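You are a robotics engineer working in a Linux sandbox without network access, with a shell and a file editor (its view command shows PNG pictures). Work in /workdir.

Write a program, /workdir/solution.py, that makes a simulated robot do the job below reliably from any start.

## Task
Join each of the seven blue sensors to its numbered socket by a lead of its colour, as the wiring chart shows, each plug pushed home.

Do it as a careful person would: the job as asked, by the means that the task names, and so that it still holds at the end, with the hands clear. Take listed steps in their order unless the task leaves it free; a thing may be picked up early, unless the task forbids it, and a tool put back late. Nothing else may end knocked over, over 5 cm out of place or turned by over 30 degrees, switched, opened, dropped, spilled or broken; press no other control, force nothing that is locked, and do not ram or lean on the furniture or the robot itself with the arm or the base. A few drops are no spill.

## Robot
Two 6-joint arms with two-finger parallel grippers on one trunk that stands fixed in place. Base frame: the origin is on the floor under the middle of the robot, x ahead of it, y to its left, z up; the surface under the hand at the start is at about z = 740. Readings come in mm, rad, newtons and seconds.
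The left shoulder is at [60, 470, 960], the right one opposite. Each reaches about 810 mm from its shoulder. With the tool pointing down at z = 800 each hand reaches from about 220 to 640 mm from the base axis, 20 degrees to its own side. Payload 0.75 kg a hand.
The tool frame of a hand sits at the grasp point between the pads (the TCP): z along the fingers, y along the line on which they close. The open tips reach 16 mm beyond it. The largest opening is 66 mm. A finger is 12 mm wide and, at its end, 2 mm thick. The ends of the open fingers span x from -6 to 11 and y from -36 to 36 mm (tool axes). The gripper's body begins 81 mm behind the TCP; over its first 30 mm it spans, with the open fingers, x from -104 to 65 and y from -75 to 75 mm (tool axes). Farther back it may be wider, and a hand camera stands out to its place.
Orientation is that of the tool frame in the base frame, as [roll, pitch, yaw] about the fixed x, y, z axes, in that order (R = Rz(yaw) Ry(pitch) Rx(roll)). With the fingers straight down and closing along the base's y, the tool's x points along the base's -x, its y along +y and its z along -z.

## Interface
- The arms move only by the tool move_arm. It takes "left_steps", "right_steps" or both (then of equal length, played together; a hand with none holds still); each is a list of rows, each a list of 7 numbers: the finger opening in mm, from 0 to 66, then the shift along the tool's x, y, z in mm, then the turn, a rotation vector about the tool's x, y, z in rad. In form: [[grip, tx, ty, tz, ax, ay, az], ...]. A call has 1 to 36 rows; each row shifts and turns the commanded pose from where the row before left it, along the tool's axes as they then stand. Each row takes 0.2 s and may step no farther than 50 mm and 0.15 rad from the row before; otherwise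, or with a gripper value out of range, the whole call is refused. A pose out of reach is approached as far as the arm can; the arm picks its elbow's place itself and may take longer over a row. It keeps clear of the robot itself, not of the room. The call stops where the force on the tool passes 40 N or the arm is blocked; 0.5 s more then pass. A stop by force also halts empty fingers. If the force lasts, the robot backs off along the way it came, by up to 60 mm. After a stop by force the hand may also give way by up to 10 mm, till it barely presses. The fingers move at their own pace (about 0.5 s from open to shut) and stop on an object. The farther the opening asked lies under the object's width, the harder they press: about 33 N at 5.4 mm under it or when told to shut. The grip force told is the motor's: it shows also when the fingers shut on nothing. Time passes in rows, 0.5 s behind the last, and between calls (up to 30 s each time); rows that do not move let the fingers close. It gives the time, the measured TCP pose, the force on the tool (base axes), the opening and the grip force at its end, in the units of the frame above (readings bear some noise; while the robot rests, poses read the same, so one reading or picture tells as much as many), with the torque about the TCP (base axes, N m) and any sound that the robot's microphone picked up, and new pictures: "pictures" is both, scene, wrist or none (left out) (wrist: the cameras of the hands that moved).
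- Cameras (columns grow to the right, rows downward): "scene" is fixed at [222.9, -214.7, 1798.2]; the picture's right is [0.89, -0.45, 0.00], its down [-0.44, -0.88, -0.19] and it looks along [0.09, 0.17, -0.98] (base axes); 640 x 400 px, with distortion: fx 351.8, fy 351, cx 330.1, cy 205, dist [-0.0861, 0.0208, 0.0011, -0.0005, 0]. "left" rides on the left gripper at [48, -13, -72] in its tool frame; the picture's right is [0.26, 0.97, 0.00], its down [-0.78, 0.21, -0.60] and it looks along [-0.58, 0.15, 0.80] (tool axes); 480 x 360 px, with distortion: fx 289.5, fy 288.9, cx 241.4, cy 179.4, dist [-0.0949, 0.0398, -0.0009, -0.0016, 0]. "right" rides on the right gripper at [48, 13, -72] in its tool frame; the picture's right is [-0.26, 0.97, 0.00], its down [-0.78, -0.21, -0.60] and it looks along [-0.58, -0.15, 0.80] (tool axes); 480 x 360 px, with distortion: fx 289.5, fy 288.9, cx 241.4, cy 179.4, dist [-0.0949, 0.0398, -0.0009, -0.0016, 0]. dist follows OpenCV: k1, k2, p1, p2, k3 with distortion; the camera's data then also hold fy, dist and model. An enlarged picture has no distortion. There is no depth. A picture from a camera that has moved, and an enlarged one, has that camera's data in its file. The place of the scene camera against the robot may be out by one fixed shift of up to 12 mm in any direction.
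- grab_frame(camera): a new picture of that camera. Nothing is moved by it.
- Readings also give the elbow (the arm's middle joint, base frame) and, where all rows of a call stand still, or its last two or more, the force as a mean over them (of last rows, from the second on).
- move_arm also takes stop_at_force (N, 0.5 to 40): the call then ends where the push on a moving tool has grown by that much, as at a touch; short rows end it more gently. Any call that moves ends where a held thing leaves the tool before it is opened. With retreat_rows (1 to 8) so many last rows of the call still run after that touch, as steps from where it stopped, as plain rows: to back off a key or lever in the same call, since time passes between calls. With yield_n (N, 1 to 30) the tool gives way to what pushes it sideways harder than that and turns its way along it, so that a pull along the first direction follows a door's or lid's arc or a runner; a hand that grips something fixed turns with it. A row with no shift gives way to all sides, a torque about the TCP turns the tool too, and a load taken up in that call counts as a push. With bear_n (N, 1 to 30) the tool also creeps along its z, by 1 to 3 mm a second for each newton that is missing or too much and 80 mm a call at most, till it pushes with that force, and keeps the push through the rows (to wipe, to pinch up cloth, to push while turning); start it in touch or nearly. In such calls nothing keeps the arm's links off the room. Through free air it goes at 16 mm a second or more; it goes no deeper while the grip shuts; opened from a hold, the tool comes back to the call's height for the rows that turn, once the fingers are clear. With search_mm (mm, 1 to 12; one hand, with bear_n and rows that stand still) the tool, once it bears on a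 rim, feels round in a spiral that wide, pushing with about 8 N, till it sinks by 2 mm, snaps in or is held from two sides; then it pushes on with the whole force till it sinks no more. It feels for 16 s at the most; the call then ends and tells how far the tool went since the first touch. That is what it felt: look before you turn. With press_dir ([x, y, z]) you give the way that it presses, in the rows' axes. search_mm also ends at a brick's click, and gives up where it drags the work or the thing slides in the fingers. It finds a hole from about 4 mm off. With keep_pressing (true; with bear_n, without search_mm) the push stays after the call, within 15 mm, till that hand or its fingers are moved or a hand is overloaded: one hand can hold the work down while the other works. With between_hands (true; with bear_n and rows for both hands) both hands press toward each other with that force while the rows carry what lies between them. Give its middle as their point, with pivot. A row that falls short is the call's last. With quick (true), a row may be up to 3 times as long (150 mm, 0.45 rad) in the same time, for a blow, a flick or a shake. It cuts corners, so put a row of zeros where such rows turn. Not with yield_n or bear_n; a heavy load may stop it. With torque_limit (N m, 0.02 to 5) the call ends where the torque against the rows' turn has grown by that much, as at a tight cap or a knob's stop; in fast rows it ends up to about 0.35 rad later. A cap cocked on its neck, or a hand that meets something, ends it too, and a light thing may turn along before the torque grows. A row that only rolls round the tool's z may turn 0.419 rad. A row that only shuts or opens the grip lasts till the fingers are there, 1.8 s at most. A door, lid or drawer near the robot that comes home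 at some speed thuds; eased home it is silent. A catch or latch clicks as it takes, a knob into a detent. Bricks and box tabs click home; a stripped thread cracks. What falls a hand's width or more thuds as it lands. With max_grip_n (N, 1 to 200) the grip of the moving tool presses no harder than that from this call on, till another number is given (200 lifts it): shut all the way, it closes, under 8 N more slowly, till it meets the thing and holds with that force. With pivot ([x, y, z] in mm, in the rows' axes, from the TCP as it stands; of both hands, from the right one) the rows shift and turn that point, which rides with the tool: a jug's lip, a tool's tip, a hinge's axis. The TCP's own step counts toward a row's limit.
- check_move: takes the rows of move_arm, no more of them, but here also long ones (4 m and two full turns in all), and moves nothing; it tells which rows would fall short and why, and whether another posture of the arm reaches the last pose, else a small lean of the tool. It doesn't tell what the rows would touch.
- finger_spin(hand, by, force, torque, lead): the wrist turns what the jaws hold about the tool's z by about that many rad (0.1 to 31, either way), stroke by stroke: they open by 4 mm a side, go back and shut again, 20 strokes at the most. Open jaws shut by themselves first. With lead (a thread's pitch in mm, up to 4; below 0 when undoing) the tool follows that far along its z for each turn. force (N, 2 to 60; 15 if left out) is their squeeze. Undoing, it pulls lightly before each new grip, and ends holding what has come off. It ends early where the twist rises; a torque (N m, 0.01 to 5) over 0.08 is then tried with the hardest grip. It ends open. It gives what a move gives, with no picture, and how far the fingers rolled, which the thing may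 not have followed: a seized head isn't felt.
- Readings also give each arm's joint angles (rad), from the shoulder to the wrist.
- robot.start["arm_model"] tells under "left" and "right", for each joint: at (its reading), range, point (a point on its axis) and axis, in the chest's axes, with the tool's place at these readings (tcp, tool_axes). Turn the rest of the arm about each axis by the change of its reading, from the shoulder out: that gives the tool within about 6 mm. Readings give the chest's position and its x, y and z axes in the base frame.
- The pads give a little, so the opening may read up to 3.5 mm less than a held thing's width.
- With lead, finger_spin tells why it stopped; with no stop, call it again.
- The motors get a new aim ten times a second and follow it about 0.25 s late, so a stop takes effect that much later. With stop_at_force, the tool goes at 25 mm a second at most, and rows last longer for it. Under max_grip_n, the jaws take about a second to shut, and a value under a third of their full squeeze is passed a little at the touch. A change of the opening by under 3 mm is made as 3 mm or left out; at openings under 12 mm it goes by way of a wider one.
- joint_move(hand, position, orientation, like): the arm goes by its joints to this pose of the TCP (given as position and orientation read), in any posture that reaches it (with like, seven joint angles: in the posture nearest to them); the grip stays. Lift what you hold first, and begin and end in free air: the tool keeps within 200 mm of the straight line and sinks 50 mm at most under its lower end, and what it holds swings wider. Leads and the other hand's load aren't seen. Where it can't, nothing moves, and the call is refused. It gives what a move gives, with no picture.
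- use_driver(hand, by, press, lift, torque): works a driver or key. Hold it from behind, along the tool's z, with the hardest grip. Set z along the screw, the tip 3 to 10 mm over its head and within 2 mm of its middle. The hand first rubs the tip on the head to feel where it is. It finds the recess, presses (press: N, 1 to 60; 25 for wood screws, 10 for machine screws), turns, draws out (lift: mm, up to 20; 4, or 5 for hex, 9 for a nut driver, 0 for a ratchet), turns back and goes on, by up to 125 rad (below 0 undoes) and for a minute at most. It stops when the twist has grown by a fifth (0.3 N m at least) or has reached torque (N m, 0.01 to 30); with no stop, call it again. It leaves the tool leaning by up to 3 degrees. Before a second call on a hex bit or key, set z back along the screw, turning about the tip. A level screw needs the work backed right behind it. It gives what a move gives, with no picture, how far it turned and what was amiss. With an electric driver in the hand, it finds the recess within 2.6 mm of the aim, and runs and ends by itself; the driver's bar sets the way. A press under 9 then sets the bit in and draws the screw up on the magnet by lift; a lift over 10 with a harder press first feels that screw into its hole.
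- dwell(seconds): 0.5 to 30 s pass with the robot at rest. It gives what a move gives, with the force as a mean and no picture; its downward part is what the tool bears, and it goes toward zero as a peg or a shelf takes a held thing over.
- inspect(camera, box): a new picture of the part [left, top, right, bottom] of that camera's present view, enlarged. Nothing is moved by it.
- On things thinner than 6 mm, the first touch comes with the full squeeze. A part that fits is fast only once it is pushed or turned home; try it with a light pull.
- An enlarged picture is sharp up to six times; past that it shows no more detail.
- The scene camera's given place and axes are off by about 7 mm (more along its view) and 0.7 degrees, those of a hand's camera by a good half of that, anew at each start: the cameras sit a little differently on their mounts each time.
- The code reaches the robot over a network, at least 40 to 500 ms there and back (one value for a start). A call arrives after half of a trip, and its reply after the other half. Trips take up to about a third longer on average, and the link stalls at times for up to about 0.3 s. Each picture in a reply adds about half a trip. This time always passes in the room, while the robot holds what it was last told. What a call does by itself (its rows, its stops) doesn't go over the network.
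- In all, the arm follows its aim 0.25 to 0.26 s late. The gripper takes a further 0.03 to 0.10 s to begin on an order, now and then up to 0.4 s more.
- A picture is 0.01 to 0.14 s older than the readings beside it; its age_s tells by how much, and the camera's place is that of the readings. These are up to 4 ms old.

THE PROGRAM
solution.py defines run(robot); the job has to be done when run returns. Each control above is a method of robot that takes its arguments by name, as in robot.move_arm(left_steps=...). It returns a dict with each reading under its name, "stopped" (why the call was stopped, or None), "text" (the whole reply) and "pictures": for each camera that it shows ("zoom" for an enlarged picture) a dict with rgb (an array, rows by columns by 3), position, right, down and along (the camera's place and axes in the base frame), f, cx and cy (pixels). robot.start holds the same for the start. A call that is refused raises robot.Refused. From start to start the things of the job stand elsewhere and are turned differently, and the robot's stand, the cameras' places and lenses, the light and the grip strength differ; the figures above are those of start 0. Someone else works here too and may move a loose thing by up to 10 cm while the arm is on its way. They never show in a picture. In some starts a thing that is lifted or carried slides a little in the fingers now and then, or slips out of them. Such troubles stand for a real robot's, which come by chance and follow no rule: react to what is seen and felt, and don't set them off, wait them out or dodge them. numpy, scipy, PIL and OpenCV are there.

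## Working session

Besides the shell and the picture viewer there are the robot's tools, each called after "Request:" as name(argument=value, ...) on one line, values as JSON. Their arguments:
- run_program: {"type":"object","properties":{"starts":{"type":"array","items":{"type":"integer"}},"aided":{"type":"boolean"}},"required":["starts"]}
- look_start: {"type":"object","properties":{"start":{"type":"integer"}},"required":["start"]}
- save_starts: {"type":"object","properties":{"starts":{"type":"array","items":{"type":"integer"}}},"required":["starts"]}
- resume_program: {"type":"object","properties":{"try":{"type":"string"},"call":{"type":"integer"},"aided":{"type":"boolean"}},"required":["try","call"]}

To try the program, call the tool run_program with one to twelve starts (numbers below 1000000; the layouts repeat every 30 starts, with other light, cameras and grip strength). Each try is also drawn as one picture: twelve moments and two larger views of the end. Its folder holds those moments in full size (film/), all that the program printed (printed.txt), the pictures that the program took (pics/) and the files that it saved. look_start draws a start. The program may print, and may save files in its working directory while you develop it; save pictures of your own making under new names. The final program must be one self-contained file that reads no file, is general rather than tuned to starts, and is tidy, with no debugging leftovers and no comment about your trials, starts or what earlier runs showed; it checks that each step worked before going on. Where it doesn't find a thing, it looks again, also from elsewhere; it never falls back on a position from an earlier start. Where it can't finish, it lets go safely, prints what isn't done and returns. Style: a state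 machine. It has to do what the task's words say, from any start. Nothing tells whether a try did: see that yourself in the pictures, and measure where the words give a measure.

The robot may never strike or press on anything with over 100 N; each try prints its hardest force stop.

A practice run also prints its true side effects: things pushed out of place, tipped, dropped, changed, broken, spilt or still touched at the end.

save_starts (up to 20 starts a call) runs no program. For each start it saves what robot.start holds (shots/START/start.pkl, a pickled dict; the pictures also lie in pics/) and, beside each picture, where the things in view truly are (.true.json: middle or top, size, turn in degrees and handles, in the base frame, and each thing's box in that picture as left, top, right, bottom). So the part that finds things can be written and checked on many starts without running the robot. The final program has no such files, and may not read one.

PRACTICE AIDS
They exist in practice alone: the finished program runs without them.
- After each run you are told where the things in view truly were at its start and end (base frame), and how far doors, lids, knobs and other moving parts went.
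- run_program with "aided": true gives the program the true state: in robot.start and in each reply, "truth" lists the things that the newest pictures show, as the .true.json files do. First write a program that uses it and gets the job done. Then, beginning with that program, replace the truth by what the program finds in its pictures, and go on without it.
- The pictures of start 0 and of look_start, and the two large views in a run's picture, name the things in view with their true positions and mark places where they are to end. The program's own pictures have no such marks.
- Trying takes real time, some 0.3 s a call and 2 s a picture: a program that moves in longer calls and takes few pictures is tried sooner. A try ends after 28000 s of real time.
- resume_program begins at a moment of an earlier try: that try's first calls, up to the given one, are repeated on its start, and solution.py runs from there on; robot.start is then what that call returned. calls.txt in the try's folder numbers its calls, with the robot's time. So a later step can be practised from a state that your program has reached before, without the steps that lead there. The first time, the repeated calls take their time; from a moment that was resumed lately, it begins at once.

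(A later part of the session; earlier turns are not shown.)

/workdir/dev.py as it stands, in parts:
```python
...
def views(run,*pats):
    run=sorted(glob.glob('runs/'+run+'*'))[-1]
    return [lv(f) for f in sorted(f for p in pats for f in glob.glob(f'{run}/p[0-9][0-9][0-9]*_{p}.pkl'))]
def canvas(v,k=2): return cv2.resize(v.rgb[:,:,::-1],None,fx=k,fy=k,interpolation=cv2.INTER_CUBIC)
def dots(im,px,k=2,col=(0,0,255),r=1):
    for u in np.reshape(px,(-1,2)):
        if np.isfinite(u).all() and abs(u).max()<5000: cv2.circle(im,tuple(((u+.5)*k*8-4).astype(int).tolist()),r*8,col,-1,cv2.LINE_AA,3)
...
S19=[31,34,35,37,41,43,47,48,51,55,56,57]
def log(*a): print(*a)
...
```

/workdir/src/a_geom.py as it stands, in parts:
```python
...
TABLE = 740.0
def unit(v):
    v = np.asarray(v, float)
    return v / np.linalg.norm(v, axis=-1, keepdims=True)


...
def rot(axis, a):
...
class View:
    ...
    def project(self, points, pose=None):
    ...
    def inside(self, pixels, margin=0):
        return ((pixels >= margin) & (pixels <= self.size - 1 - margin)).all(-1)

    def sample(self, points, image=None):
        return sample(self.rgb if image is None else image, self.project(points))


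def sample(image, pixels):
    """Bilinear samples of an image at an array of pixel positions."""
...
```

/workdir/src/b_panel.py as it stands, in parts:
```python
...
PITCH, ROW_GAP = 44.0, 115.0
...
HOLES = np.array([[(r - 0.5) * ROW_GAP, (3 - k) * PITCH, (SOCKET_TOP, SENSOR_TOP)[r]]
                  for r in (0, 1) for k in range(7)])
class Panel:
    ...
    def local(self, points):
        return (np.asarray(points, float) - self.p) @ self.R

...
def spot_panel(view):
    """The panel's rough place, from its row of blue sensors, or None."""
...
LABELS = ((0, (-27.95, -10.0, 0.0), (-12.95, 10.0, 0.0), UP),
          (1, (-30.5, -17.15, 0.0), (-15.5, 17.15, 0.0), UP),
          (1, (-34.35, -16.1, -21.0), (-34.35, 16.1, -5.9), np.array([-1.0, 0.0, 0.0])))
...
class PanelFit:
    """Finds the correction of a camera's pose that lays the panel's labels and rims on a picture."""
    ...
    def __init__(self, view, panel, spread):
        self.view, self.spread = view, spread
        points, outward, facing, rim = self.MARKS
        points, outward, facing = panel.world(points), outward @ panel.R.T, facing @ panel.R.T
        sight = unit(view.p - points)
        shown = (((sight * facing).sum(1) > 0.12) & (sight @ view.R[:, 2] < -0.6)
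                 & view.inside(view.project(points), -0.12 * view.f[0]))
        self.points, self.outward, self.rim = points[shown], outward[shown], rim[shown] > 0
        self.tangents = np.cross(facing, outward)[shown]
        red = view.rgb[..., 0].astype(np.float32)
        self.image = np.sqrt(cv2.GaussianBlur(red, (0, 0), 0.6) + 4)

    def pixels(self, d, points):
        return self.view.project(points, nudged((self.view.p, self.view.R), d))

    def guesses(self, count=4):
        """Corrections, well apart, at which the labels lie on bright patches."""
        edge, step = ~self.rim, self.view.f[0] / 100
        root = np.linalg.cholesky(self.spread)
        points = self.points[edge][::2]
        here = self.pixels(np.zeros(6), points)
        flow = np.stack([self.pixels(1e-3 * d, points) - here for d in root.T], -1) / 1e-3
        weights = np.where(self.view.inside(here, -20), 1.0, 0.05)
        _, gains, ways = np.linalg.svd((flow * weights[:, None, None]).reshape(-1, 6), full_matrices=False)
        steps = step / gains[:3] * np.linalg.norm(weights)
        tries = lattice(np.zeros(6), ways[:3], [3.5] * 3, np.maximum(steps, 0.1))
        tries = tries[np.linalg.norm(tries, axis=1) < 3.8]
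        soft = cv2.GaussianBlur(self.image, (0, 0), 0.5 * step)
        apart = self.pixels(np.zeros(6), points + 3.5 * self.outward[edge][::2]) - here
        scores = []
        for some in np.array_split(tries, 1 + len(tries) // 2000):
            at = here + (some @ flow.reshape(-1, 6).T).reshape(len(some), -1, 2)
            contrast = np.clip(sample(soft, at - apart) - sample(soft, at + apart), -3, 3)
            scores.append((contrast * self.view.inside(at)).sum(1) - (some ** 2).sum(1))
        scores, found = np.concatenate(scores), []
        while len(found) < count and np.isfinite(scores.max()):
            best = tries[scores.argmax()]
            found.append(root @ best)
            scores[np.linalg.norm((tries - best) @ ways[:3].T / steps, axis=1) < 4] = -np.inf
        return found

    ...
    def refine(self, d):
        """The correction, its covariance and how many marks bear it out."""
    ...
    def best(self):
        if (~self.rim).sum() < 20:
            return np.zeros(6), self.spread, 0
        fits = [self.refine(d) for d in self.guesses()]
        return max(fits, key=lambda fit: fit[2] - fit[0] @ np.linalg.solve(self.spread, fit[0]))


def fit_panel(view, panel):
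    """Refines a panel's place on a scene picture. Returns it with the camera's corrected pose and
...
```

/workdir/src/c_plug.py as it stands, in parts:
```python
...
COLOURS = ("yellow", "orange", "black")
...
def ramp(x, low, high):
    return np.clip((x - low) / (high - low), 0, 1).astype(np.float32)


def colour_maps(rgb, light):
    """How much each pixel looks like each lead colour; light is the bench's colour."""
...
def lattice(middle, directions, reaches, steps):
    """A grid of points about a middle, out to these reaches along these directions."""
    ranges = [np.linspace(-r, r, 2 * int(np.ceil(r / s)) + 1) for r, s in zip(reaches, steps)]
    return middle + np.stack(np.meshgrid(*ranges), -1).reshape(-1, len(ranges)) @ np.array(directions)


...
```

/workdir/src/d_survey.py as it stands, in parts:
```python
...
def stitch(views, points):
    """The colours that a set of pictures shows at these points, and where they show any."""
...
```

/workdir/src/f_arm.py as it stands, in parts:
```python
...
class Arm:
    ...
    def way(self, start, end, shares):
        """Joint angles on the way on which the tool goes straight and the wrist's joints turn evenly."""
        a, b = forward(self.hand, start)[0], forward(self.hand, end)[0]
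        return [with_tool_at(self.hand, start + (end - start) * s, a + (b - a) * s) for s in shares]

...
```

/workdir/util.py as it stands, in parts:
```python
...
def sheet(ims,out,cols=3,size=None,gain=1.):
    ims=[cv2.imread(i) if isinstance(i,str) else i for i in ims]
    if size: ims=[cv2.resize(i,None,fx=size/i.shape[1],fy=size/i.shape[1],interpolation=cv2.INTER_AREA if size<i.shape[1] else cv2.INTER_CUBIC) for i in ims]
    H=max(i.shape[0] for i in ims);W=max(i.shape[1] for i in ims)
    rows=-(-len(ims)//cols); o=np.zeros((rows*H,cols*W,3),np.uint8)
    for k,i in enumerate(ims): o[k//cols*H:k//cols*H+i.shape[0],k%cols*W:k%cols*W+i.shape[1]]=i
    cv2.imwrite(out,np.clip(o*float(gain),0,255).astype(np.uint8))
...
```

View /workdir/v/a.png

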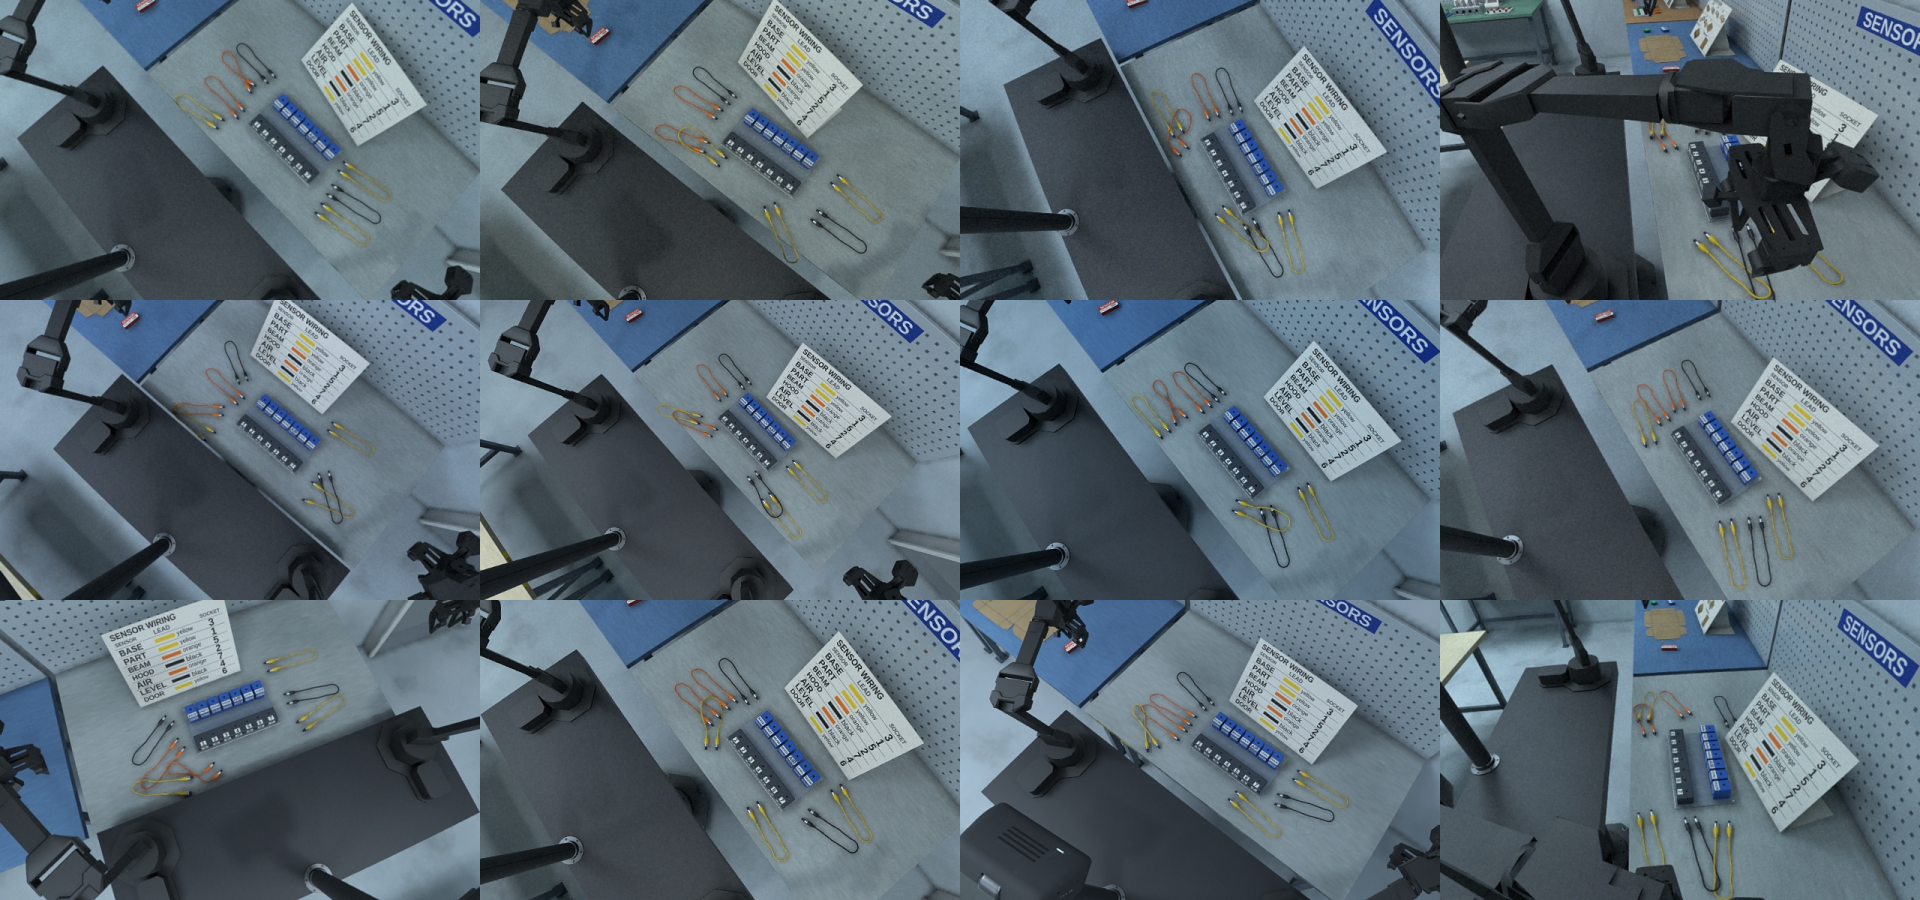

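```bash
cd /workdir && cat > src/e_chart.py <<'E'


# ---------------------------------------------------------------- the wiring chart

class Chart:
    """A tent card. Places on its face are given as (to the right of its middle, up from its foot)."""

    WIDTH, HEIGHT, LEAN = 430.0, 300.0, np.radians(30)

    def __init__(self, x, y, yaw):
        self.p, self.R = np.array([x, y, TABLE]), rot(2, yaw)
        self.face = np.array([[0, -1, 0], [np.sin(self.LEAN), 0, np.cos(self.LEAN)]]) @ self.R.T

    def world(self, places):
        return self.p + np.asarray(places, float) @ self.face

    def distance(self, points):
        x, y, z = np.moveaxis((np.asarray(points) - self.p) @ self.R, -1, 0)
        return np.max([z * np.sin(self.LEAN) - x * np.cos(self.LEAN), abs(y) - self.WIDTH / 2,
                       z - self.HEIGHT * np.cos(self.LEAN), -x], axis=0)


def spot_chart(view, panel):
    """The chart, from the bright outline of its face, or None."""
    t = np.linspace(-0.45, 0.45, 12)[:, None]
    size = np.array([Chart.WIDTH, Chart.HEIGHT])
    ways = np.array([[1, 0], [-1, 0], [0, 1], [0, -1]])
    outline = np.stack([(way / 2 + t * way[::-1] + [0, 0.5]) * size for way in ways])
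    image = np.log(cv2.GaussianBlur(view.rgb[..., 0].astype(np.float32), (0, 0), 0.8) + 5)
    best = np.r_[panel.world([230, 0, 0])[:2], panel.yaw]
    for reaches, steps, gap in (((140, 260, 0.6), (8, 8, 0.04), 7.0), ((9, 9, 0.05), (1.5, 1.5, 0.007), 2.0)):
        tried = []
        for yaw in lattice(best[2:], [[1]], reaches[2:], steps[2:])[:, 0]:
            feet = lattice(np.r_[best[:2], 0], np.eye(3)[:2], reaches[:2], steps[:2])
            inner, outer = (view.project(feet[:, None, None] + Chart(0, 0, yaw).world(outline + s * ways[:, None]))
                            for s in (-gap, gap))
            contrast = np.clip((sample(image, inner) - sample(image, outer)) / 0.2, -1, 1) * view.inside(outer)
            scores = contrast.mean((1, 2))
            tried.append((scores.max(), *feet[scores.argmax(), :2], yaw))
        score, *best = np.array(max(tried))
        best = np.array(best)
    log("chart", best, score)  #D
    return Chart(*best) if score > 0.4 else None
E
cat > t15.py <<'E'
from dev import *
ims=[]
for s in S19:
    if s==37: continue
    v=views(f'019_start{s}','all')[0]; t=time.time()
    panel=spot_panel(v); z=views(f'019_start{s}','z')[0]
    v0=(v.p,v.R)
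    panel,pose,count=fit_panel(z,panel)
    dR=pose[1]@z.R.T; v.p=pose[0]; v.R=dR@v.R
    c=spot_chart(v,panel); print(s,count,panel.local(c.p),time.time()-t)
    U,V=np.meshgrid(np.arange(-240,240.),np.arange(320,-20.,-1)); P=c.world(np.dstack([U,V]))
    z=views(f'019_start{s}','chart')[0]; z.p=pose[0]; z.R=v.R if 0 else (pose[1]@views(f'019_start{s}','z')[0].R.T)@z.R
    a,seen=stitch([z],P); im=np.where(seen[...,None],a,v.sample(P))
    im=np.clip(im[:,:,::-1]*(200/np.percentile(im,90)),0,255).astype(np.uint8).copy()
    for u in range(-200,201,50): cv2.line(im,(u+240,0),(u+240,8),(0,0,255))
    for w in range(0,301,50): cv2.line(im,(0,320-w),(8,320-w),(0,0,255))
    ims.append(im)
sheet(ims,'v/a.png',4,480)
E
python3 t15.py
```

```text
chart [739.06 -73.45  -0.26] 0.9130301475524902
31 470 [206.8   15.95 740.  ] 2.237858295440674
chart [648.25  80.23  -0.23] 0.8365902900695801
34 466 [173.23 124.87 740.  ] 2.851139545440674
chart [ 597.8  -102.99    0.05] 0.818603515625
35 441 [187.83   0.09 740.  ] 2.8509747982025146
chart [612.7   79.    -0.02] 0.8051732182502747
41 485 [190.99 121.14 740.  ] 2.92264986038208
chart [ 687.09 -161.62    0.08] 0.8461289405822754
43 481 [ 159.2  -117.71  740.  ] 2.8259341716766357
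chart [ 725.48 -195.99   -0.06] 0.8436468243598938
47 452 [199.09 -88.24 740.  ] 2.6813316345214844
chart [ 700.17 -181.76    0.13] 0.8506460189819336
48 415 [ 167.01 -159.75  740.  ] 2.12844181060791
chart [602.66 152.16   0.01] 0.7901117205619812
51 491 [170.26 100.62 740.  ] 1.7605557441711426
chart [ 714.19 -172.01   -0.07] 0.7608435153961182
55 425 [186.3  -14.15 740.  ] 2.1115105152130127
chart [630.   -26.93  -0.07] 0.8868575096130371
56 483 [150.4  -38.75 740.  ] 2.0474915504455566
chart [632.76 -78.79   0.19] 0.973720133304596
57 491 [159.62 -75.44 740.  ] 1.9879825115203857
```

View /workdir/v/a.png

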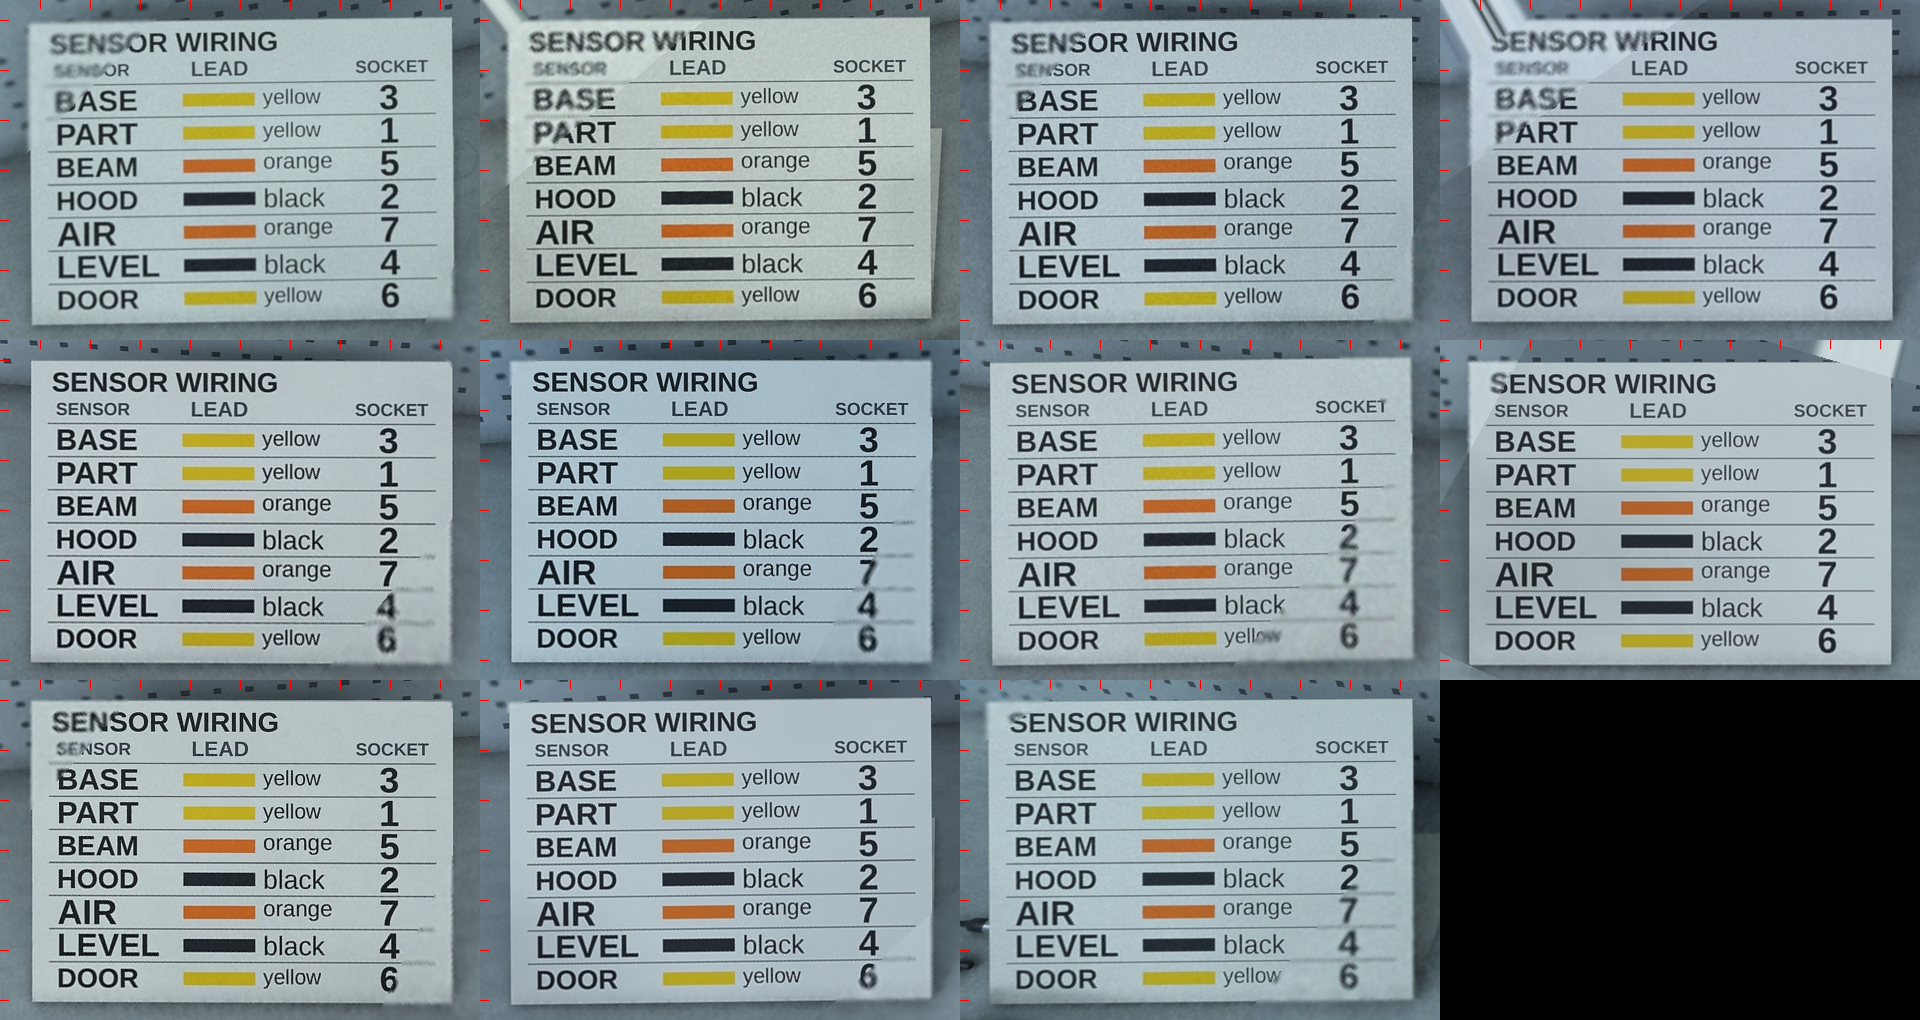

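```bash
cd /workdir && python3 - <<'E'
s=open('src/e_chart.py').read()
s=s.replace("WIDTH, HEIGHT, LEAN = 430.0, 300.0, np.radians(30)","""WIDTH, HEIGHT, LEAN = 420.0, 302.0, np.radians(30)
    ROWS = 220.0 - 33.0 * np.arange(7)
    NAME, SWATCH, NUMBER = (-198, -68), (-48, 6), (125, 172)""")
s+='''

def patch(views, middle, right, up, reaches, step):
    """A rectified picture of a flat patch, or None if the views don't show all of it."""
    u, v = np.meshgrid(np.arange(-reaches[0], reaches[0], step), np.arange(reaches[1], -reaches[1], -step))
    colours, seen = stitch(views, middle + u[..., None] * right + v[..., None] * up)
    return colours if seen.all() else None


def lettering(rgb):
    """The print along the middle of a patch, cut to its bounds and scaled to a common size."""
    grey = cv2.GaussianBlur(rgb[..., 0].astype(np.float32), (0, 0), 0.7)
    ink = ramp(grey, np.percentile(grey, 80), np.percentile(grey, 3) - 1)
    blots, _ = ndimage.label(ndimage.binary_opening(ink > 0.45, np.ones((2, 2))))
    middle = len(blots) // 2
    kept = set(blots[middle - 3:middle + 4].ravel()) - {0} - set(blots[:, [0, -1]].ravel())
    rows, columns = np.nonzero(np.isin(blots, list(kept)))
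    if len(rows) < 20:
        return np.zeros(48 * 24)
    shape = cv2.resize(ink[rows.min():rows.max() + 1, columns.min():columns.max() + 1], (48, 24))
    shape = cv2.GaussianBlur(shape, (0, 0), 1.0)
    return unit((shape - shape.mean()).ravel() + 1e-6)


def matching(printed, labels):
    """For each printed cell the label that says the same, or None if that isn't clear."""
    if any(cell is None for cell in printed + labels):
        return None
    likeness = np.array([lettering(cell) for cell in printed]) @ np.array([lettering(cell) for cell in labels]).T
    rows, columns = linear_sum_assignment(likeness, maximize=True)
    pairs = likeness[:, columns]
    margins = pairs[rows, rows][:, None] + pairs[rows, rows] - pairs - pairs.T + np.eye(7)
    log("match", columns, pairs[rows, rows], margins.min())  #D
    return columns if margins.min() > 0.12 and np.sort(pairs[rows, rows])[1] > 0.45 else None


def read_wiring(chart, chart_views, panel, panel_views):
    """For each sensor its lead's colour and its socket, or None if the pictures don't tell."""
    def cells(span, height):
        return [patch(chart_views, chart.world([np.mean(span), row]), *chart.face, (np.ptp(span) / 2, height), 0.7)
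                for row in Chart.ROWS]

    def labels(row):
        _, low, high, _ = LABELS[row]
        reaches = np.subtract(high, low)[1::-1] / 2 - 0.6
        return [patch(panel_views, panel.world(hole + np.add(low, high) / 2), -panel.R[:, 1], panel.R[:, 0], reaches, 0.25)
                for hole in HOLES[7 * row:7 * row + 7]]

    names, swatches = cells(Chart.NAME, 14.5), cells(Chart.SWATCH, 3)
    sensors, sockets = matching(names, labels(1)), matching(cells(Chart.NUMBER, 14.5), labels(0))
    if sensors is None or sockets is None or any(swatch is None for swatch in swatches):
        return None
    wiring = {}
    for sensor, socket, name, swatch in zip(sensors, sockets, names, swatches):
        maps = colour_maps(swatch, np.percentile(name, 80, axis=(0, 1)))
        colour = max(COLOURS, key=lambda c: maps[c].mean())
        log(colour, maps[colour].mean())  #D
        if maps[colour].mean() < 0.6:
            return None
        wiring[int(sensor)] = colour, int(socket)
    return wiring
'''
open('src/e_chart.py','w').write(s)
E
cat > t15.py <<'E'
from dev import *
ims=[]
_log=[]
def log(*a): _log.append(a)
for s in S19:
    if s==37: continue
    v=views(f'019_start{s}','all')[0]; t=time.time()
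    panel=spot_panel(v); z=views(f'019_start{s}','z')[0]
    panel,pose,count=fit_panel(z,panel)
    dR=pose[1]@z.R.T
    ch=views(f'019_start{s}','chart'); pv=views(f'019_start{s}','pan')
    for w in [v,z]+ch+pv: w.p=pose[0]; w.R=dR@w.R
    c=spot_chart(v,panel); _log.clear()
    U,V=np.meshgrid(np.arange(-240,240.),np.arange(320,-20.,-1)); P=c.world(np.dstack([U,V]))
    class Both:
        pass
    _st=stitch
    def stitch(vs,P):
        a,seen=_st(vs,P); return np.where(seen[...,None],a,v.sample(P)),seen|True
    for pvs in (pv,[z]):
        _log.clear(); w=read_wiring(c,ch,panel,pvs)
        print(s,w and ''.join(f'{w[k][0][0]}{w[k][1]+1}' for k in range(7)),[ (f'{np.sort(l[2])[:2]}',round(float(l[3]),2)) for l in _log[:2]],min([float(l[1]) for l in _log[2:]]+[1]))
    stitch=_st
E
python3 t15.py
```

```text
chart [737.28 -75.33  -0.24] 1.0
match [2 0 4 1 6 3 5] [0.96 0.98 0.98 0.98 0.99 0.99 1.  ] 0.5750003575648204
31 None [] 1
31 None [] 1
chart [647.97  80.23  -0.22] 0.9871639609336853
match [2 0 4 1 6 3 5] [0.96 0.99 0.98 0.98 1.   0.98 0.99] 0.4913759843848079
34 None [] 1
34 None [] 1
chart [ 594.8  -104.49    0.06] 1.0
match [2 0 4 1 6 3 5] [0.86 0.96 0.89 0.91 0.96 0.98 0.89] 0.40925846405879107
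35 None [] 1
35 None [] 1
chart [611.2   80.5   -0.02] 0.9315185546875
match [2 0 4 1 6 3 5] [0.94 0.99 0.96 0.96 0.98 0.99 0.92] 0.44146513522333053
41 None [] 1
41 None [] 1
chart [ 685.59 -161.62    0.07] 1.0
match [0 1 2 3 4 5 6] [0.98 0.99 0.97 0.99 0.99 0.99 0.99] 0.6520387547702859
43 None [] 1
match [0 1 2 3 4 5 6] [0.98 0.99 0.98 0.97 0.99 0.98 0.96] 0.6404787248468523
43 None [] 1
chart [ 722.48 -195.99   -0.07] 1.0
match [0 1 2 3 4 5 6] [0.99 1.   0.99 0.97 0.98 0.97 0.99] 0.6318366945604854
47 None [] 1
47 None [] 1
chart [ 698.67 -184.76    0.15] 1.0
48 None [] 1
48 None [] 1
chart [599.66 152.16   0.02] 0.9375
match [2 0 4 1 6 3 5] [0.98 0.99 0.99 0.99 0.99 0.99 0.99] 0.5415022482738872
51 None [] 1
match [2 0 4 1 6 3 5] [0.99 1.   0.98 1.   1.   0.97 0.99] 0.5260287745758808
51 None [] 1
chart [ 711.19 -173.51   -0.07] 1.0
55 None [] 1
55 None [] 1
chart [627.   -25.81  -0.06] 1.0
match [0 1 2 3 4 5 6] [0.99 0.99 0.97 0.99 0.96 0.99 0.97] 0.6351343042665893
56 None [] 1
match [0 1 2 3 4 5 6] [0.99 0.99 0.93 0.98 0.99 0.99 0.97] 0.6526966778959219
56 None [] 1
chart [631.26 -80.29   0.2 ] 0.9912639260292053
match [0 1 2 3 4 5 6] [0.98 0.97 0.96 0.97 0.98 0.99 0.96] 0.6407992282364702
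57 None [] 1
match [0 1 2 3 4 5 6] [0.95 0.98 0.95 0.95 0.99 0.98 0.96] 0.6495737729626417
57 None [] 1
```

```bash
cd /workdir && sed -i 's/^_log=\[\]/import dev\n_log=[]/; s/^def log(\*a): _log.append(a)/dev.log=lambda *a: _log.append(a)/; s/^    for pvs in (pv,\[z\]):/    dev.stitch=stitch\n    for pvs in (pv,[z]):/' t15.py && python3 t15.py
```

```text
31 y3y1o5b2o7b4y6 [('[0.93 0.97]', 0.62), ('[0.96 0.98]', 0.58)] 0.9837719798088074
31 y3y1o5b2o7b4y6 [('[0.94 0.95]', 0.62), ('[0.   0.96]', 0.49)] 0.9837719798088074
34 y3y1o5b2o7b4y6 [('[0.91 0.93]', 0.63), ('[0.96 0.98]', 0.49)] 0.9692185521125793
34 y3y1o5b2o7b4y6 [('[0.91 0.91]', 0.61), ('[0.51 0.98]', 0.45)] 0.9692185521125793
35 y3y1o5b2o7b4y6 [('[0.97 0.98]', 0.64), ('[0.86 0.89]', 0.41)] 0.8664944767951965
35 y3y1o5b2o7b4y6 [('[0.33 0.97]', 0.66), ('[0.65 0.85]', 0.4)] 0.8664944767951965
41 y3y1o5b2o7b4y6 [('[0.88 0.96]', 0.64), ('[0.92 0.94]', 0.44)] 0.9952322840690613
41 y3y1o5b2o7b4y6 [('[0.89 0.95]', 0.64), ('[0.7  0.95]', 0.48)] 0.9952322840690613
43 y3y1o5b2o7b4y6 [('[0.97 0.98]', 0.65), ('[0.74 0.74]', 0.41)] 0.9828866720199585
43 y3y1o5b2o7b4y6 [('[0.96 0.97]', 0.64), ('[0.71 0.76]', 0.46)] 0.9828866720199585
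47 y3y1o5b2o7b4y6 [('[0.97 0.97]', 0.63), ('[0.8  0.81]', 0.38)] 0.9758205413818359
47 y3y1o5b2o7b4y6 [('[0.92 0.96]', 0.62), ('[0.75 0.79]', 0.37)] 0.9758205413818359
48 y7y4y2o6b3o1b5 [('[0.   0.97]', 0.32), ('[0.   0.84]', 0.41)] 0.972787082195282
48 None [('[-0.01  0.  ]', 0.02), ('[0.32 0.87]', 0.54)] 1
51 y3y1o5b2o7b4y6 [('[0.95 0.98]', 0.61), ('[0.98 0.99]', 0.54)] 0.9972610473632812
51 y3y1o5b2o7b4y6 [('[0.96 0.96]', 0.61), ('[0.97 0.98]', 0.53)] 0.9972610473632812
55 y3y1o5b2o7b4y6 [('[0.9  0.97]', 0.66), ('[0.94 0.95]', 0.55)] 0.9723931550979614
55 y3y1o5b2o7b4y6 [('[0.74 0.97]', 0.64), ('[0.78 0.92]', 0.73)] 0.9723931550979614
56 y3y1o5b2o7b4y6 [('[0.96 0.97]', 0.64), ('[0.77 0.83]', 0.47)] 0.9233468770980835
56 y3y1o5b2o7b4y6 [('[0.93 0.97]', 0.65), ('[0.5  0.75]', 0.43)] 0.9233468770980835
57 y3y1o5b2o7b4y6 [('[0.96 0.96]', 0.64), ('[0.93 0.95]', 0.5)] 0.9741211533546448
57 y3y1o5b2o7b4y6 [('[0.95 0.95]', 0.65), ('[0.89 0.95]', 0.41)] 0.9741211533546448
```

```bash
cd /workdir && cat > t16.py <<'E'
from dev import *
v=views('019_start48','all')[0]; z=views('019_start48','z')[0]
p=spot_panel(v); print(p.p,p.yaw,z.panel.p if hasattr(z,'panel') else None)
ims=[]
for k in (-1,0,1):
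    q,pose,c=fit_panel(z,Panel(p.world([0,k*44,0]),p.yaw)); print(k,q.p,q.yaw,c)
im=canvas(z,1.5); dots(im,z.project(p.holes),1.5,r=3); im2=canvas(v,1.5); dots(im2,v.project(p.holes),1.5,r=2)
sheet([im,im2],'v/a.png',2)
E
python3 t16.py
```

```text
[540. -45.   0.] 0.0 None
-1 [533.83 -65.04   0.  ] -0.004319334740796682 457
0 [533.89 -21.25   0.  ] -0.004585228867337393 415
1 [529.38 -28.73   0.  ] 0.016380725542757157 459
```

View /workdir/v/a.png

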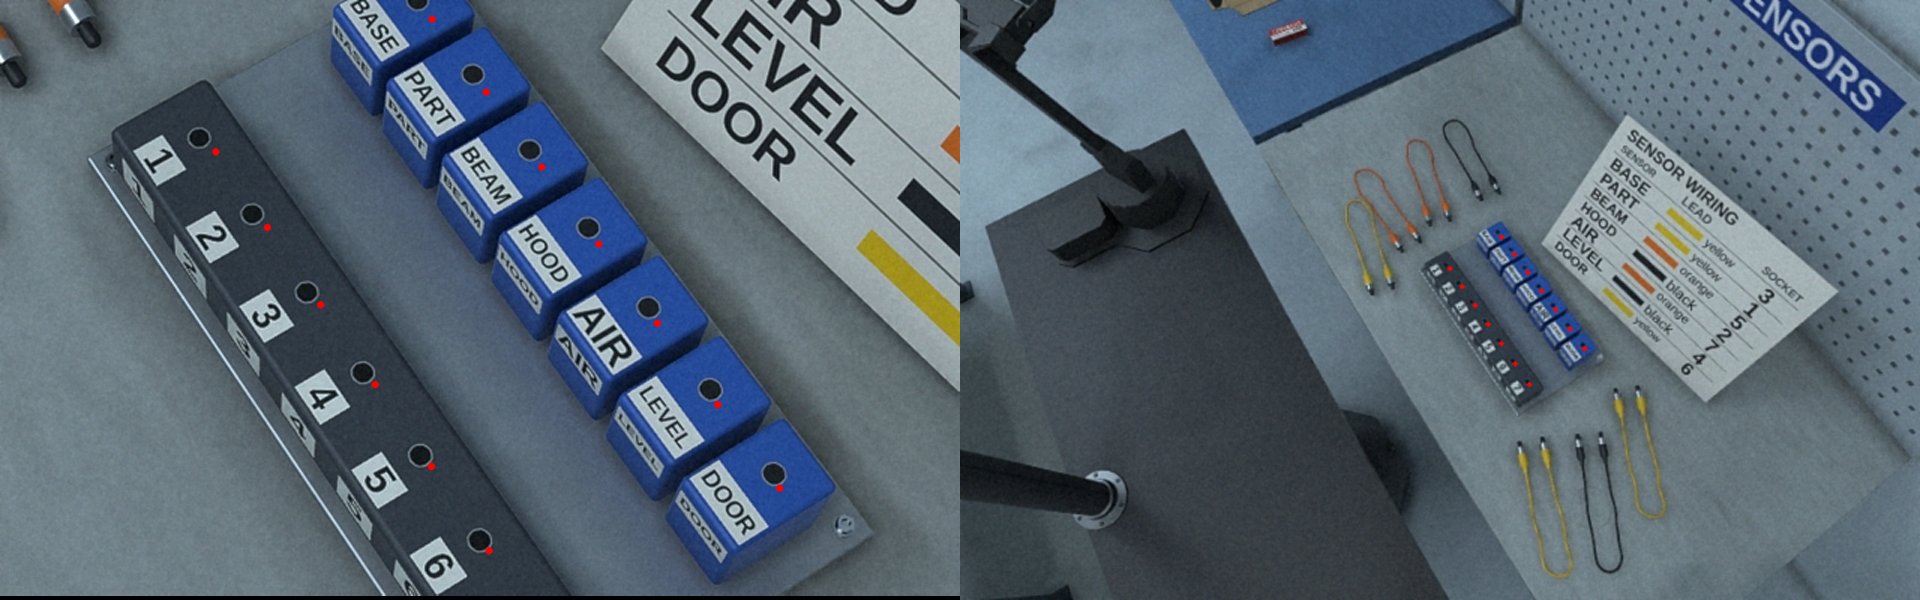

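```bash
cd /workdir && cat > t16.py <<'E'
from dev import *
v=views('019_start48','all')[0]; view=views('019_start48','z')[0]
panel=spot_panel(v)
lever = view.p - panel.p
ways = np.array([[-1, 0, 0, 0, 0, 0], [0, -1, 0, 0, 0, 0], [lever[1], -lever[0], 0, 0, 0, -1]], float)
own, cameras = np.diag(np.array([8.0, 8.0, 0.04]) ** 2), np.diag(np.r_[6, 6, 10, 0.01, 0.01, 0.01] ** 2)
spread = cameras + ways.T @ own @ ways
f=PanelFit(view, panel, spread)
print(view.f,view.size)
for d in f.guesses(6):
    a=f.pixels(d,panel.holes[[0,5,7,13]])-f.pixels(d*0,panel.holes[[0,5,7,13]]); e,_,c=f.refine(d)
    b=f.pixels(e,panel.holes[[0,5,7,13]])-f.pixels(d*0,panel.holes[[0,5,7,13]])
    print(a.ravel().round(),b.ravel().round(),c,e@np.linalg.solve(spread,e))
E
python3 t16.py
```

```text
[1660. 1660.] [640 397]
[-50. -60. -52. -62. -50. -60. -53. -63.] [-46. -59. -46. -64. -46. -60. -46. -66.] 414 19.296755006235415
[-15.  -4. -16.  -4. -15.  -3. -16.  -4.] [-23.  -2. -19.   0. -23.  -2. -20.   0.] 103 30.536685226918014
[32. 49. 55. 39. 26. 40. 52. 26.] [28. 46. 53. 47. 27. 36. 56. 35.] 69 25.267130053413663
[ 44. -54.  46. -55.  45. -55.  48. -55.] [ 42. -54.  51. -54.  43. -58.  54. -58.] 45 13.525137305504593
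[-60.  50. -62.  51. -60.  51. -63.  51.] [-61.  50. -62.  53. -60.  50. -62.  53.] 20 12.999562769546028
```

```bash
cd /workdir && python3 - <<'E'
s=open('src/b_panel.py').read()
s=s.replace("edge, step = ~self.rim, self.view.f[0] / 100","edge, step = ~self.rim, min(self.view.f[0] / 100, 4.5)")
s=s.replace("""        self.view, self.spread = view, spread
        points, outward""","""        self.view, self.spread, self.pitch = view, spread, np.r_[PITCH * panel.R[:, 1], 0, 0, 0]
        points, outward""")
s=s.replace("""        fits = [self.refine(d) for d in self.guesses()]
        return max(fits, key=lambda fit: fit[2] - fit[0] @ np.linalg.solve(self.spread, fit[0]))
""","""
        def strain(d):
            return d @ np.linalg.solve(self.spread, d)

        def merit(fit):
            return fit[2] - strain(fit[0])

        best = max(map(self.refine, self.guesses()), key=merit)
        neighbours = [d for d in (best[0] - self.pitch, best[0] + self.pitch) if strain(d) < 40]
        return max([best, *map(self.refine, neighbours)], key=merit)
""")
s=s.replace("""    own, cameras = np.diag(np.array([8.0, 8.0, 0.04]) ** 2), np.diag(np.r_[6, 6, 10, 0.01, 0.01, 0.01] ** 2)
    spread = cameras + ways.T @ own @ ways
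    d, _, count = PanelFit(view, panel, spread).best()
    change = own @ ways @ np.linalg.solve(spread, d)
""","""    cameras = np.diag(np.r_[6, 6, 10, 0.01, 0.01, 0.01] ** 2)
    d = PanelFit(view, panel, cameras + ways.T @ np.diag(np.square([5, 5, 0.04])) @ ways).best()[0]
    own = np.diag(np.square([100, 100, 0.04]))
    change = own @ ways @ np.linalg.solve(cameras + ways.T @ own @ ways, d)
""")
open('src/b_panel.py','w').write(s)
s=open('src/e_chart.py').read()
s=s.replace("np.sort(pairs[rows, rows])[1] > 0.45","pairs[rows, rows].min() > 0.5")
open('src/e_chart.py','w').write(s)
E
sed -i 's/    for pvs in (pv,\[z\]):/    print(count,panel.p[:2],round(time.time()-t,1),end=" ")\n    for pvs in (pv,):/' t15.py; python3 t15.py
```

```text
470 [525.79 -94.97] 2.6 31 y3y1o5b2o7b4y6 [('[0.93 0.97]', 0.63), ('[0.96 0.97]', 0.58)] 0.9833699464797974
466 [473.39 -45.88] 2.5 34 y3y1o5b2o7b4y6 [('[0.91 0.93]', 0.63), ('[0.96 0.98]', 0.49)] 0.9689602255821228
442 [ 415.1  -100.15] 2.5 35 y3y1o5b2o7b4y6 [('[0.96 0.97]', 0.63), ('[0.97 0.98]', 0.5)] 0.975709080696106
483 [419.84 -43.09] 2.6 41 y3y1o5b2o7b4y6 [('[0.88 0.96]', 0.63), ('[0.92 0.93]', 0.44)] 0.9925448298454285
481 [525.51 -44.77] 2.6 43 y3y1o5b2o7b4y6 [('[0.97 0.98]', 0.65), ('[0.73 0.79]', 0.41)] 0.9770942330360413
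452 [ 530.05 -105.9 ] 2.6 47 y3y1o5b2o7b4y6 [('[0.97 0.97]', 0.63), ('[0.8  0.81]', 0.38)] 0.9754117727279663
458 [526.59 -46.86] 2.9 48 y3y1o5b2o7b4y6 [('[0.96 0.97]', 0.63), ('[0.86 0.87]', 0.49)] 0.9820892214775085
491 [432.48  46.51] 2.6 51 y3y1o5b2o7b4y6 [('[0.98 0.98]', 0.64), ('[0.99 0.99]', 0.54)] 0.9973042011260986
426 [ 529.32 -157.36] 3.1 55 y3y1o5b2o7b4y6 [('[0.9  0.97]', 0.63), ('[0.94 0.95]', 0.55)] 0.9716993570327759
483 [483.81   0.87] 2.7 56 y3y1o5b2o7b4y6 [('[0.97 0.97]', 0.66), ('[0.83 0.91]', 0.5)] 0.9738277196884155
491 [475.38  -1.09] 2.8 57 y3y1o5b2o7b4y6 [('[0.95 0.97]', 0.65), ('[0.92 0.94]', 0.54)] 0.9732043743133545
```

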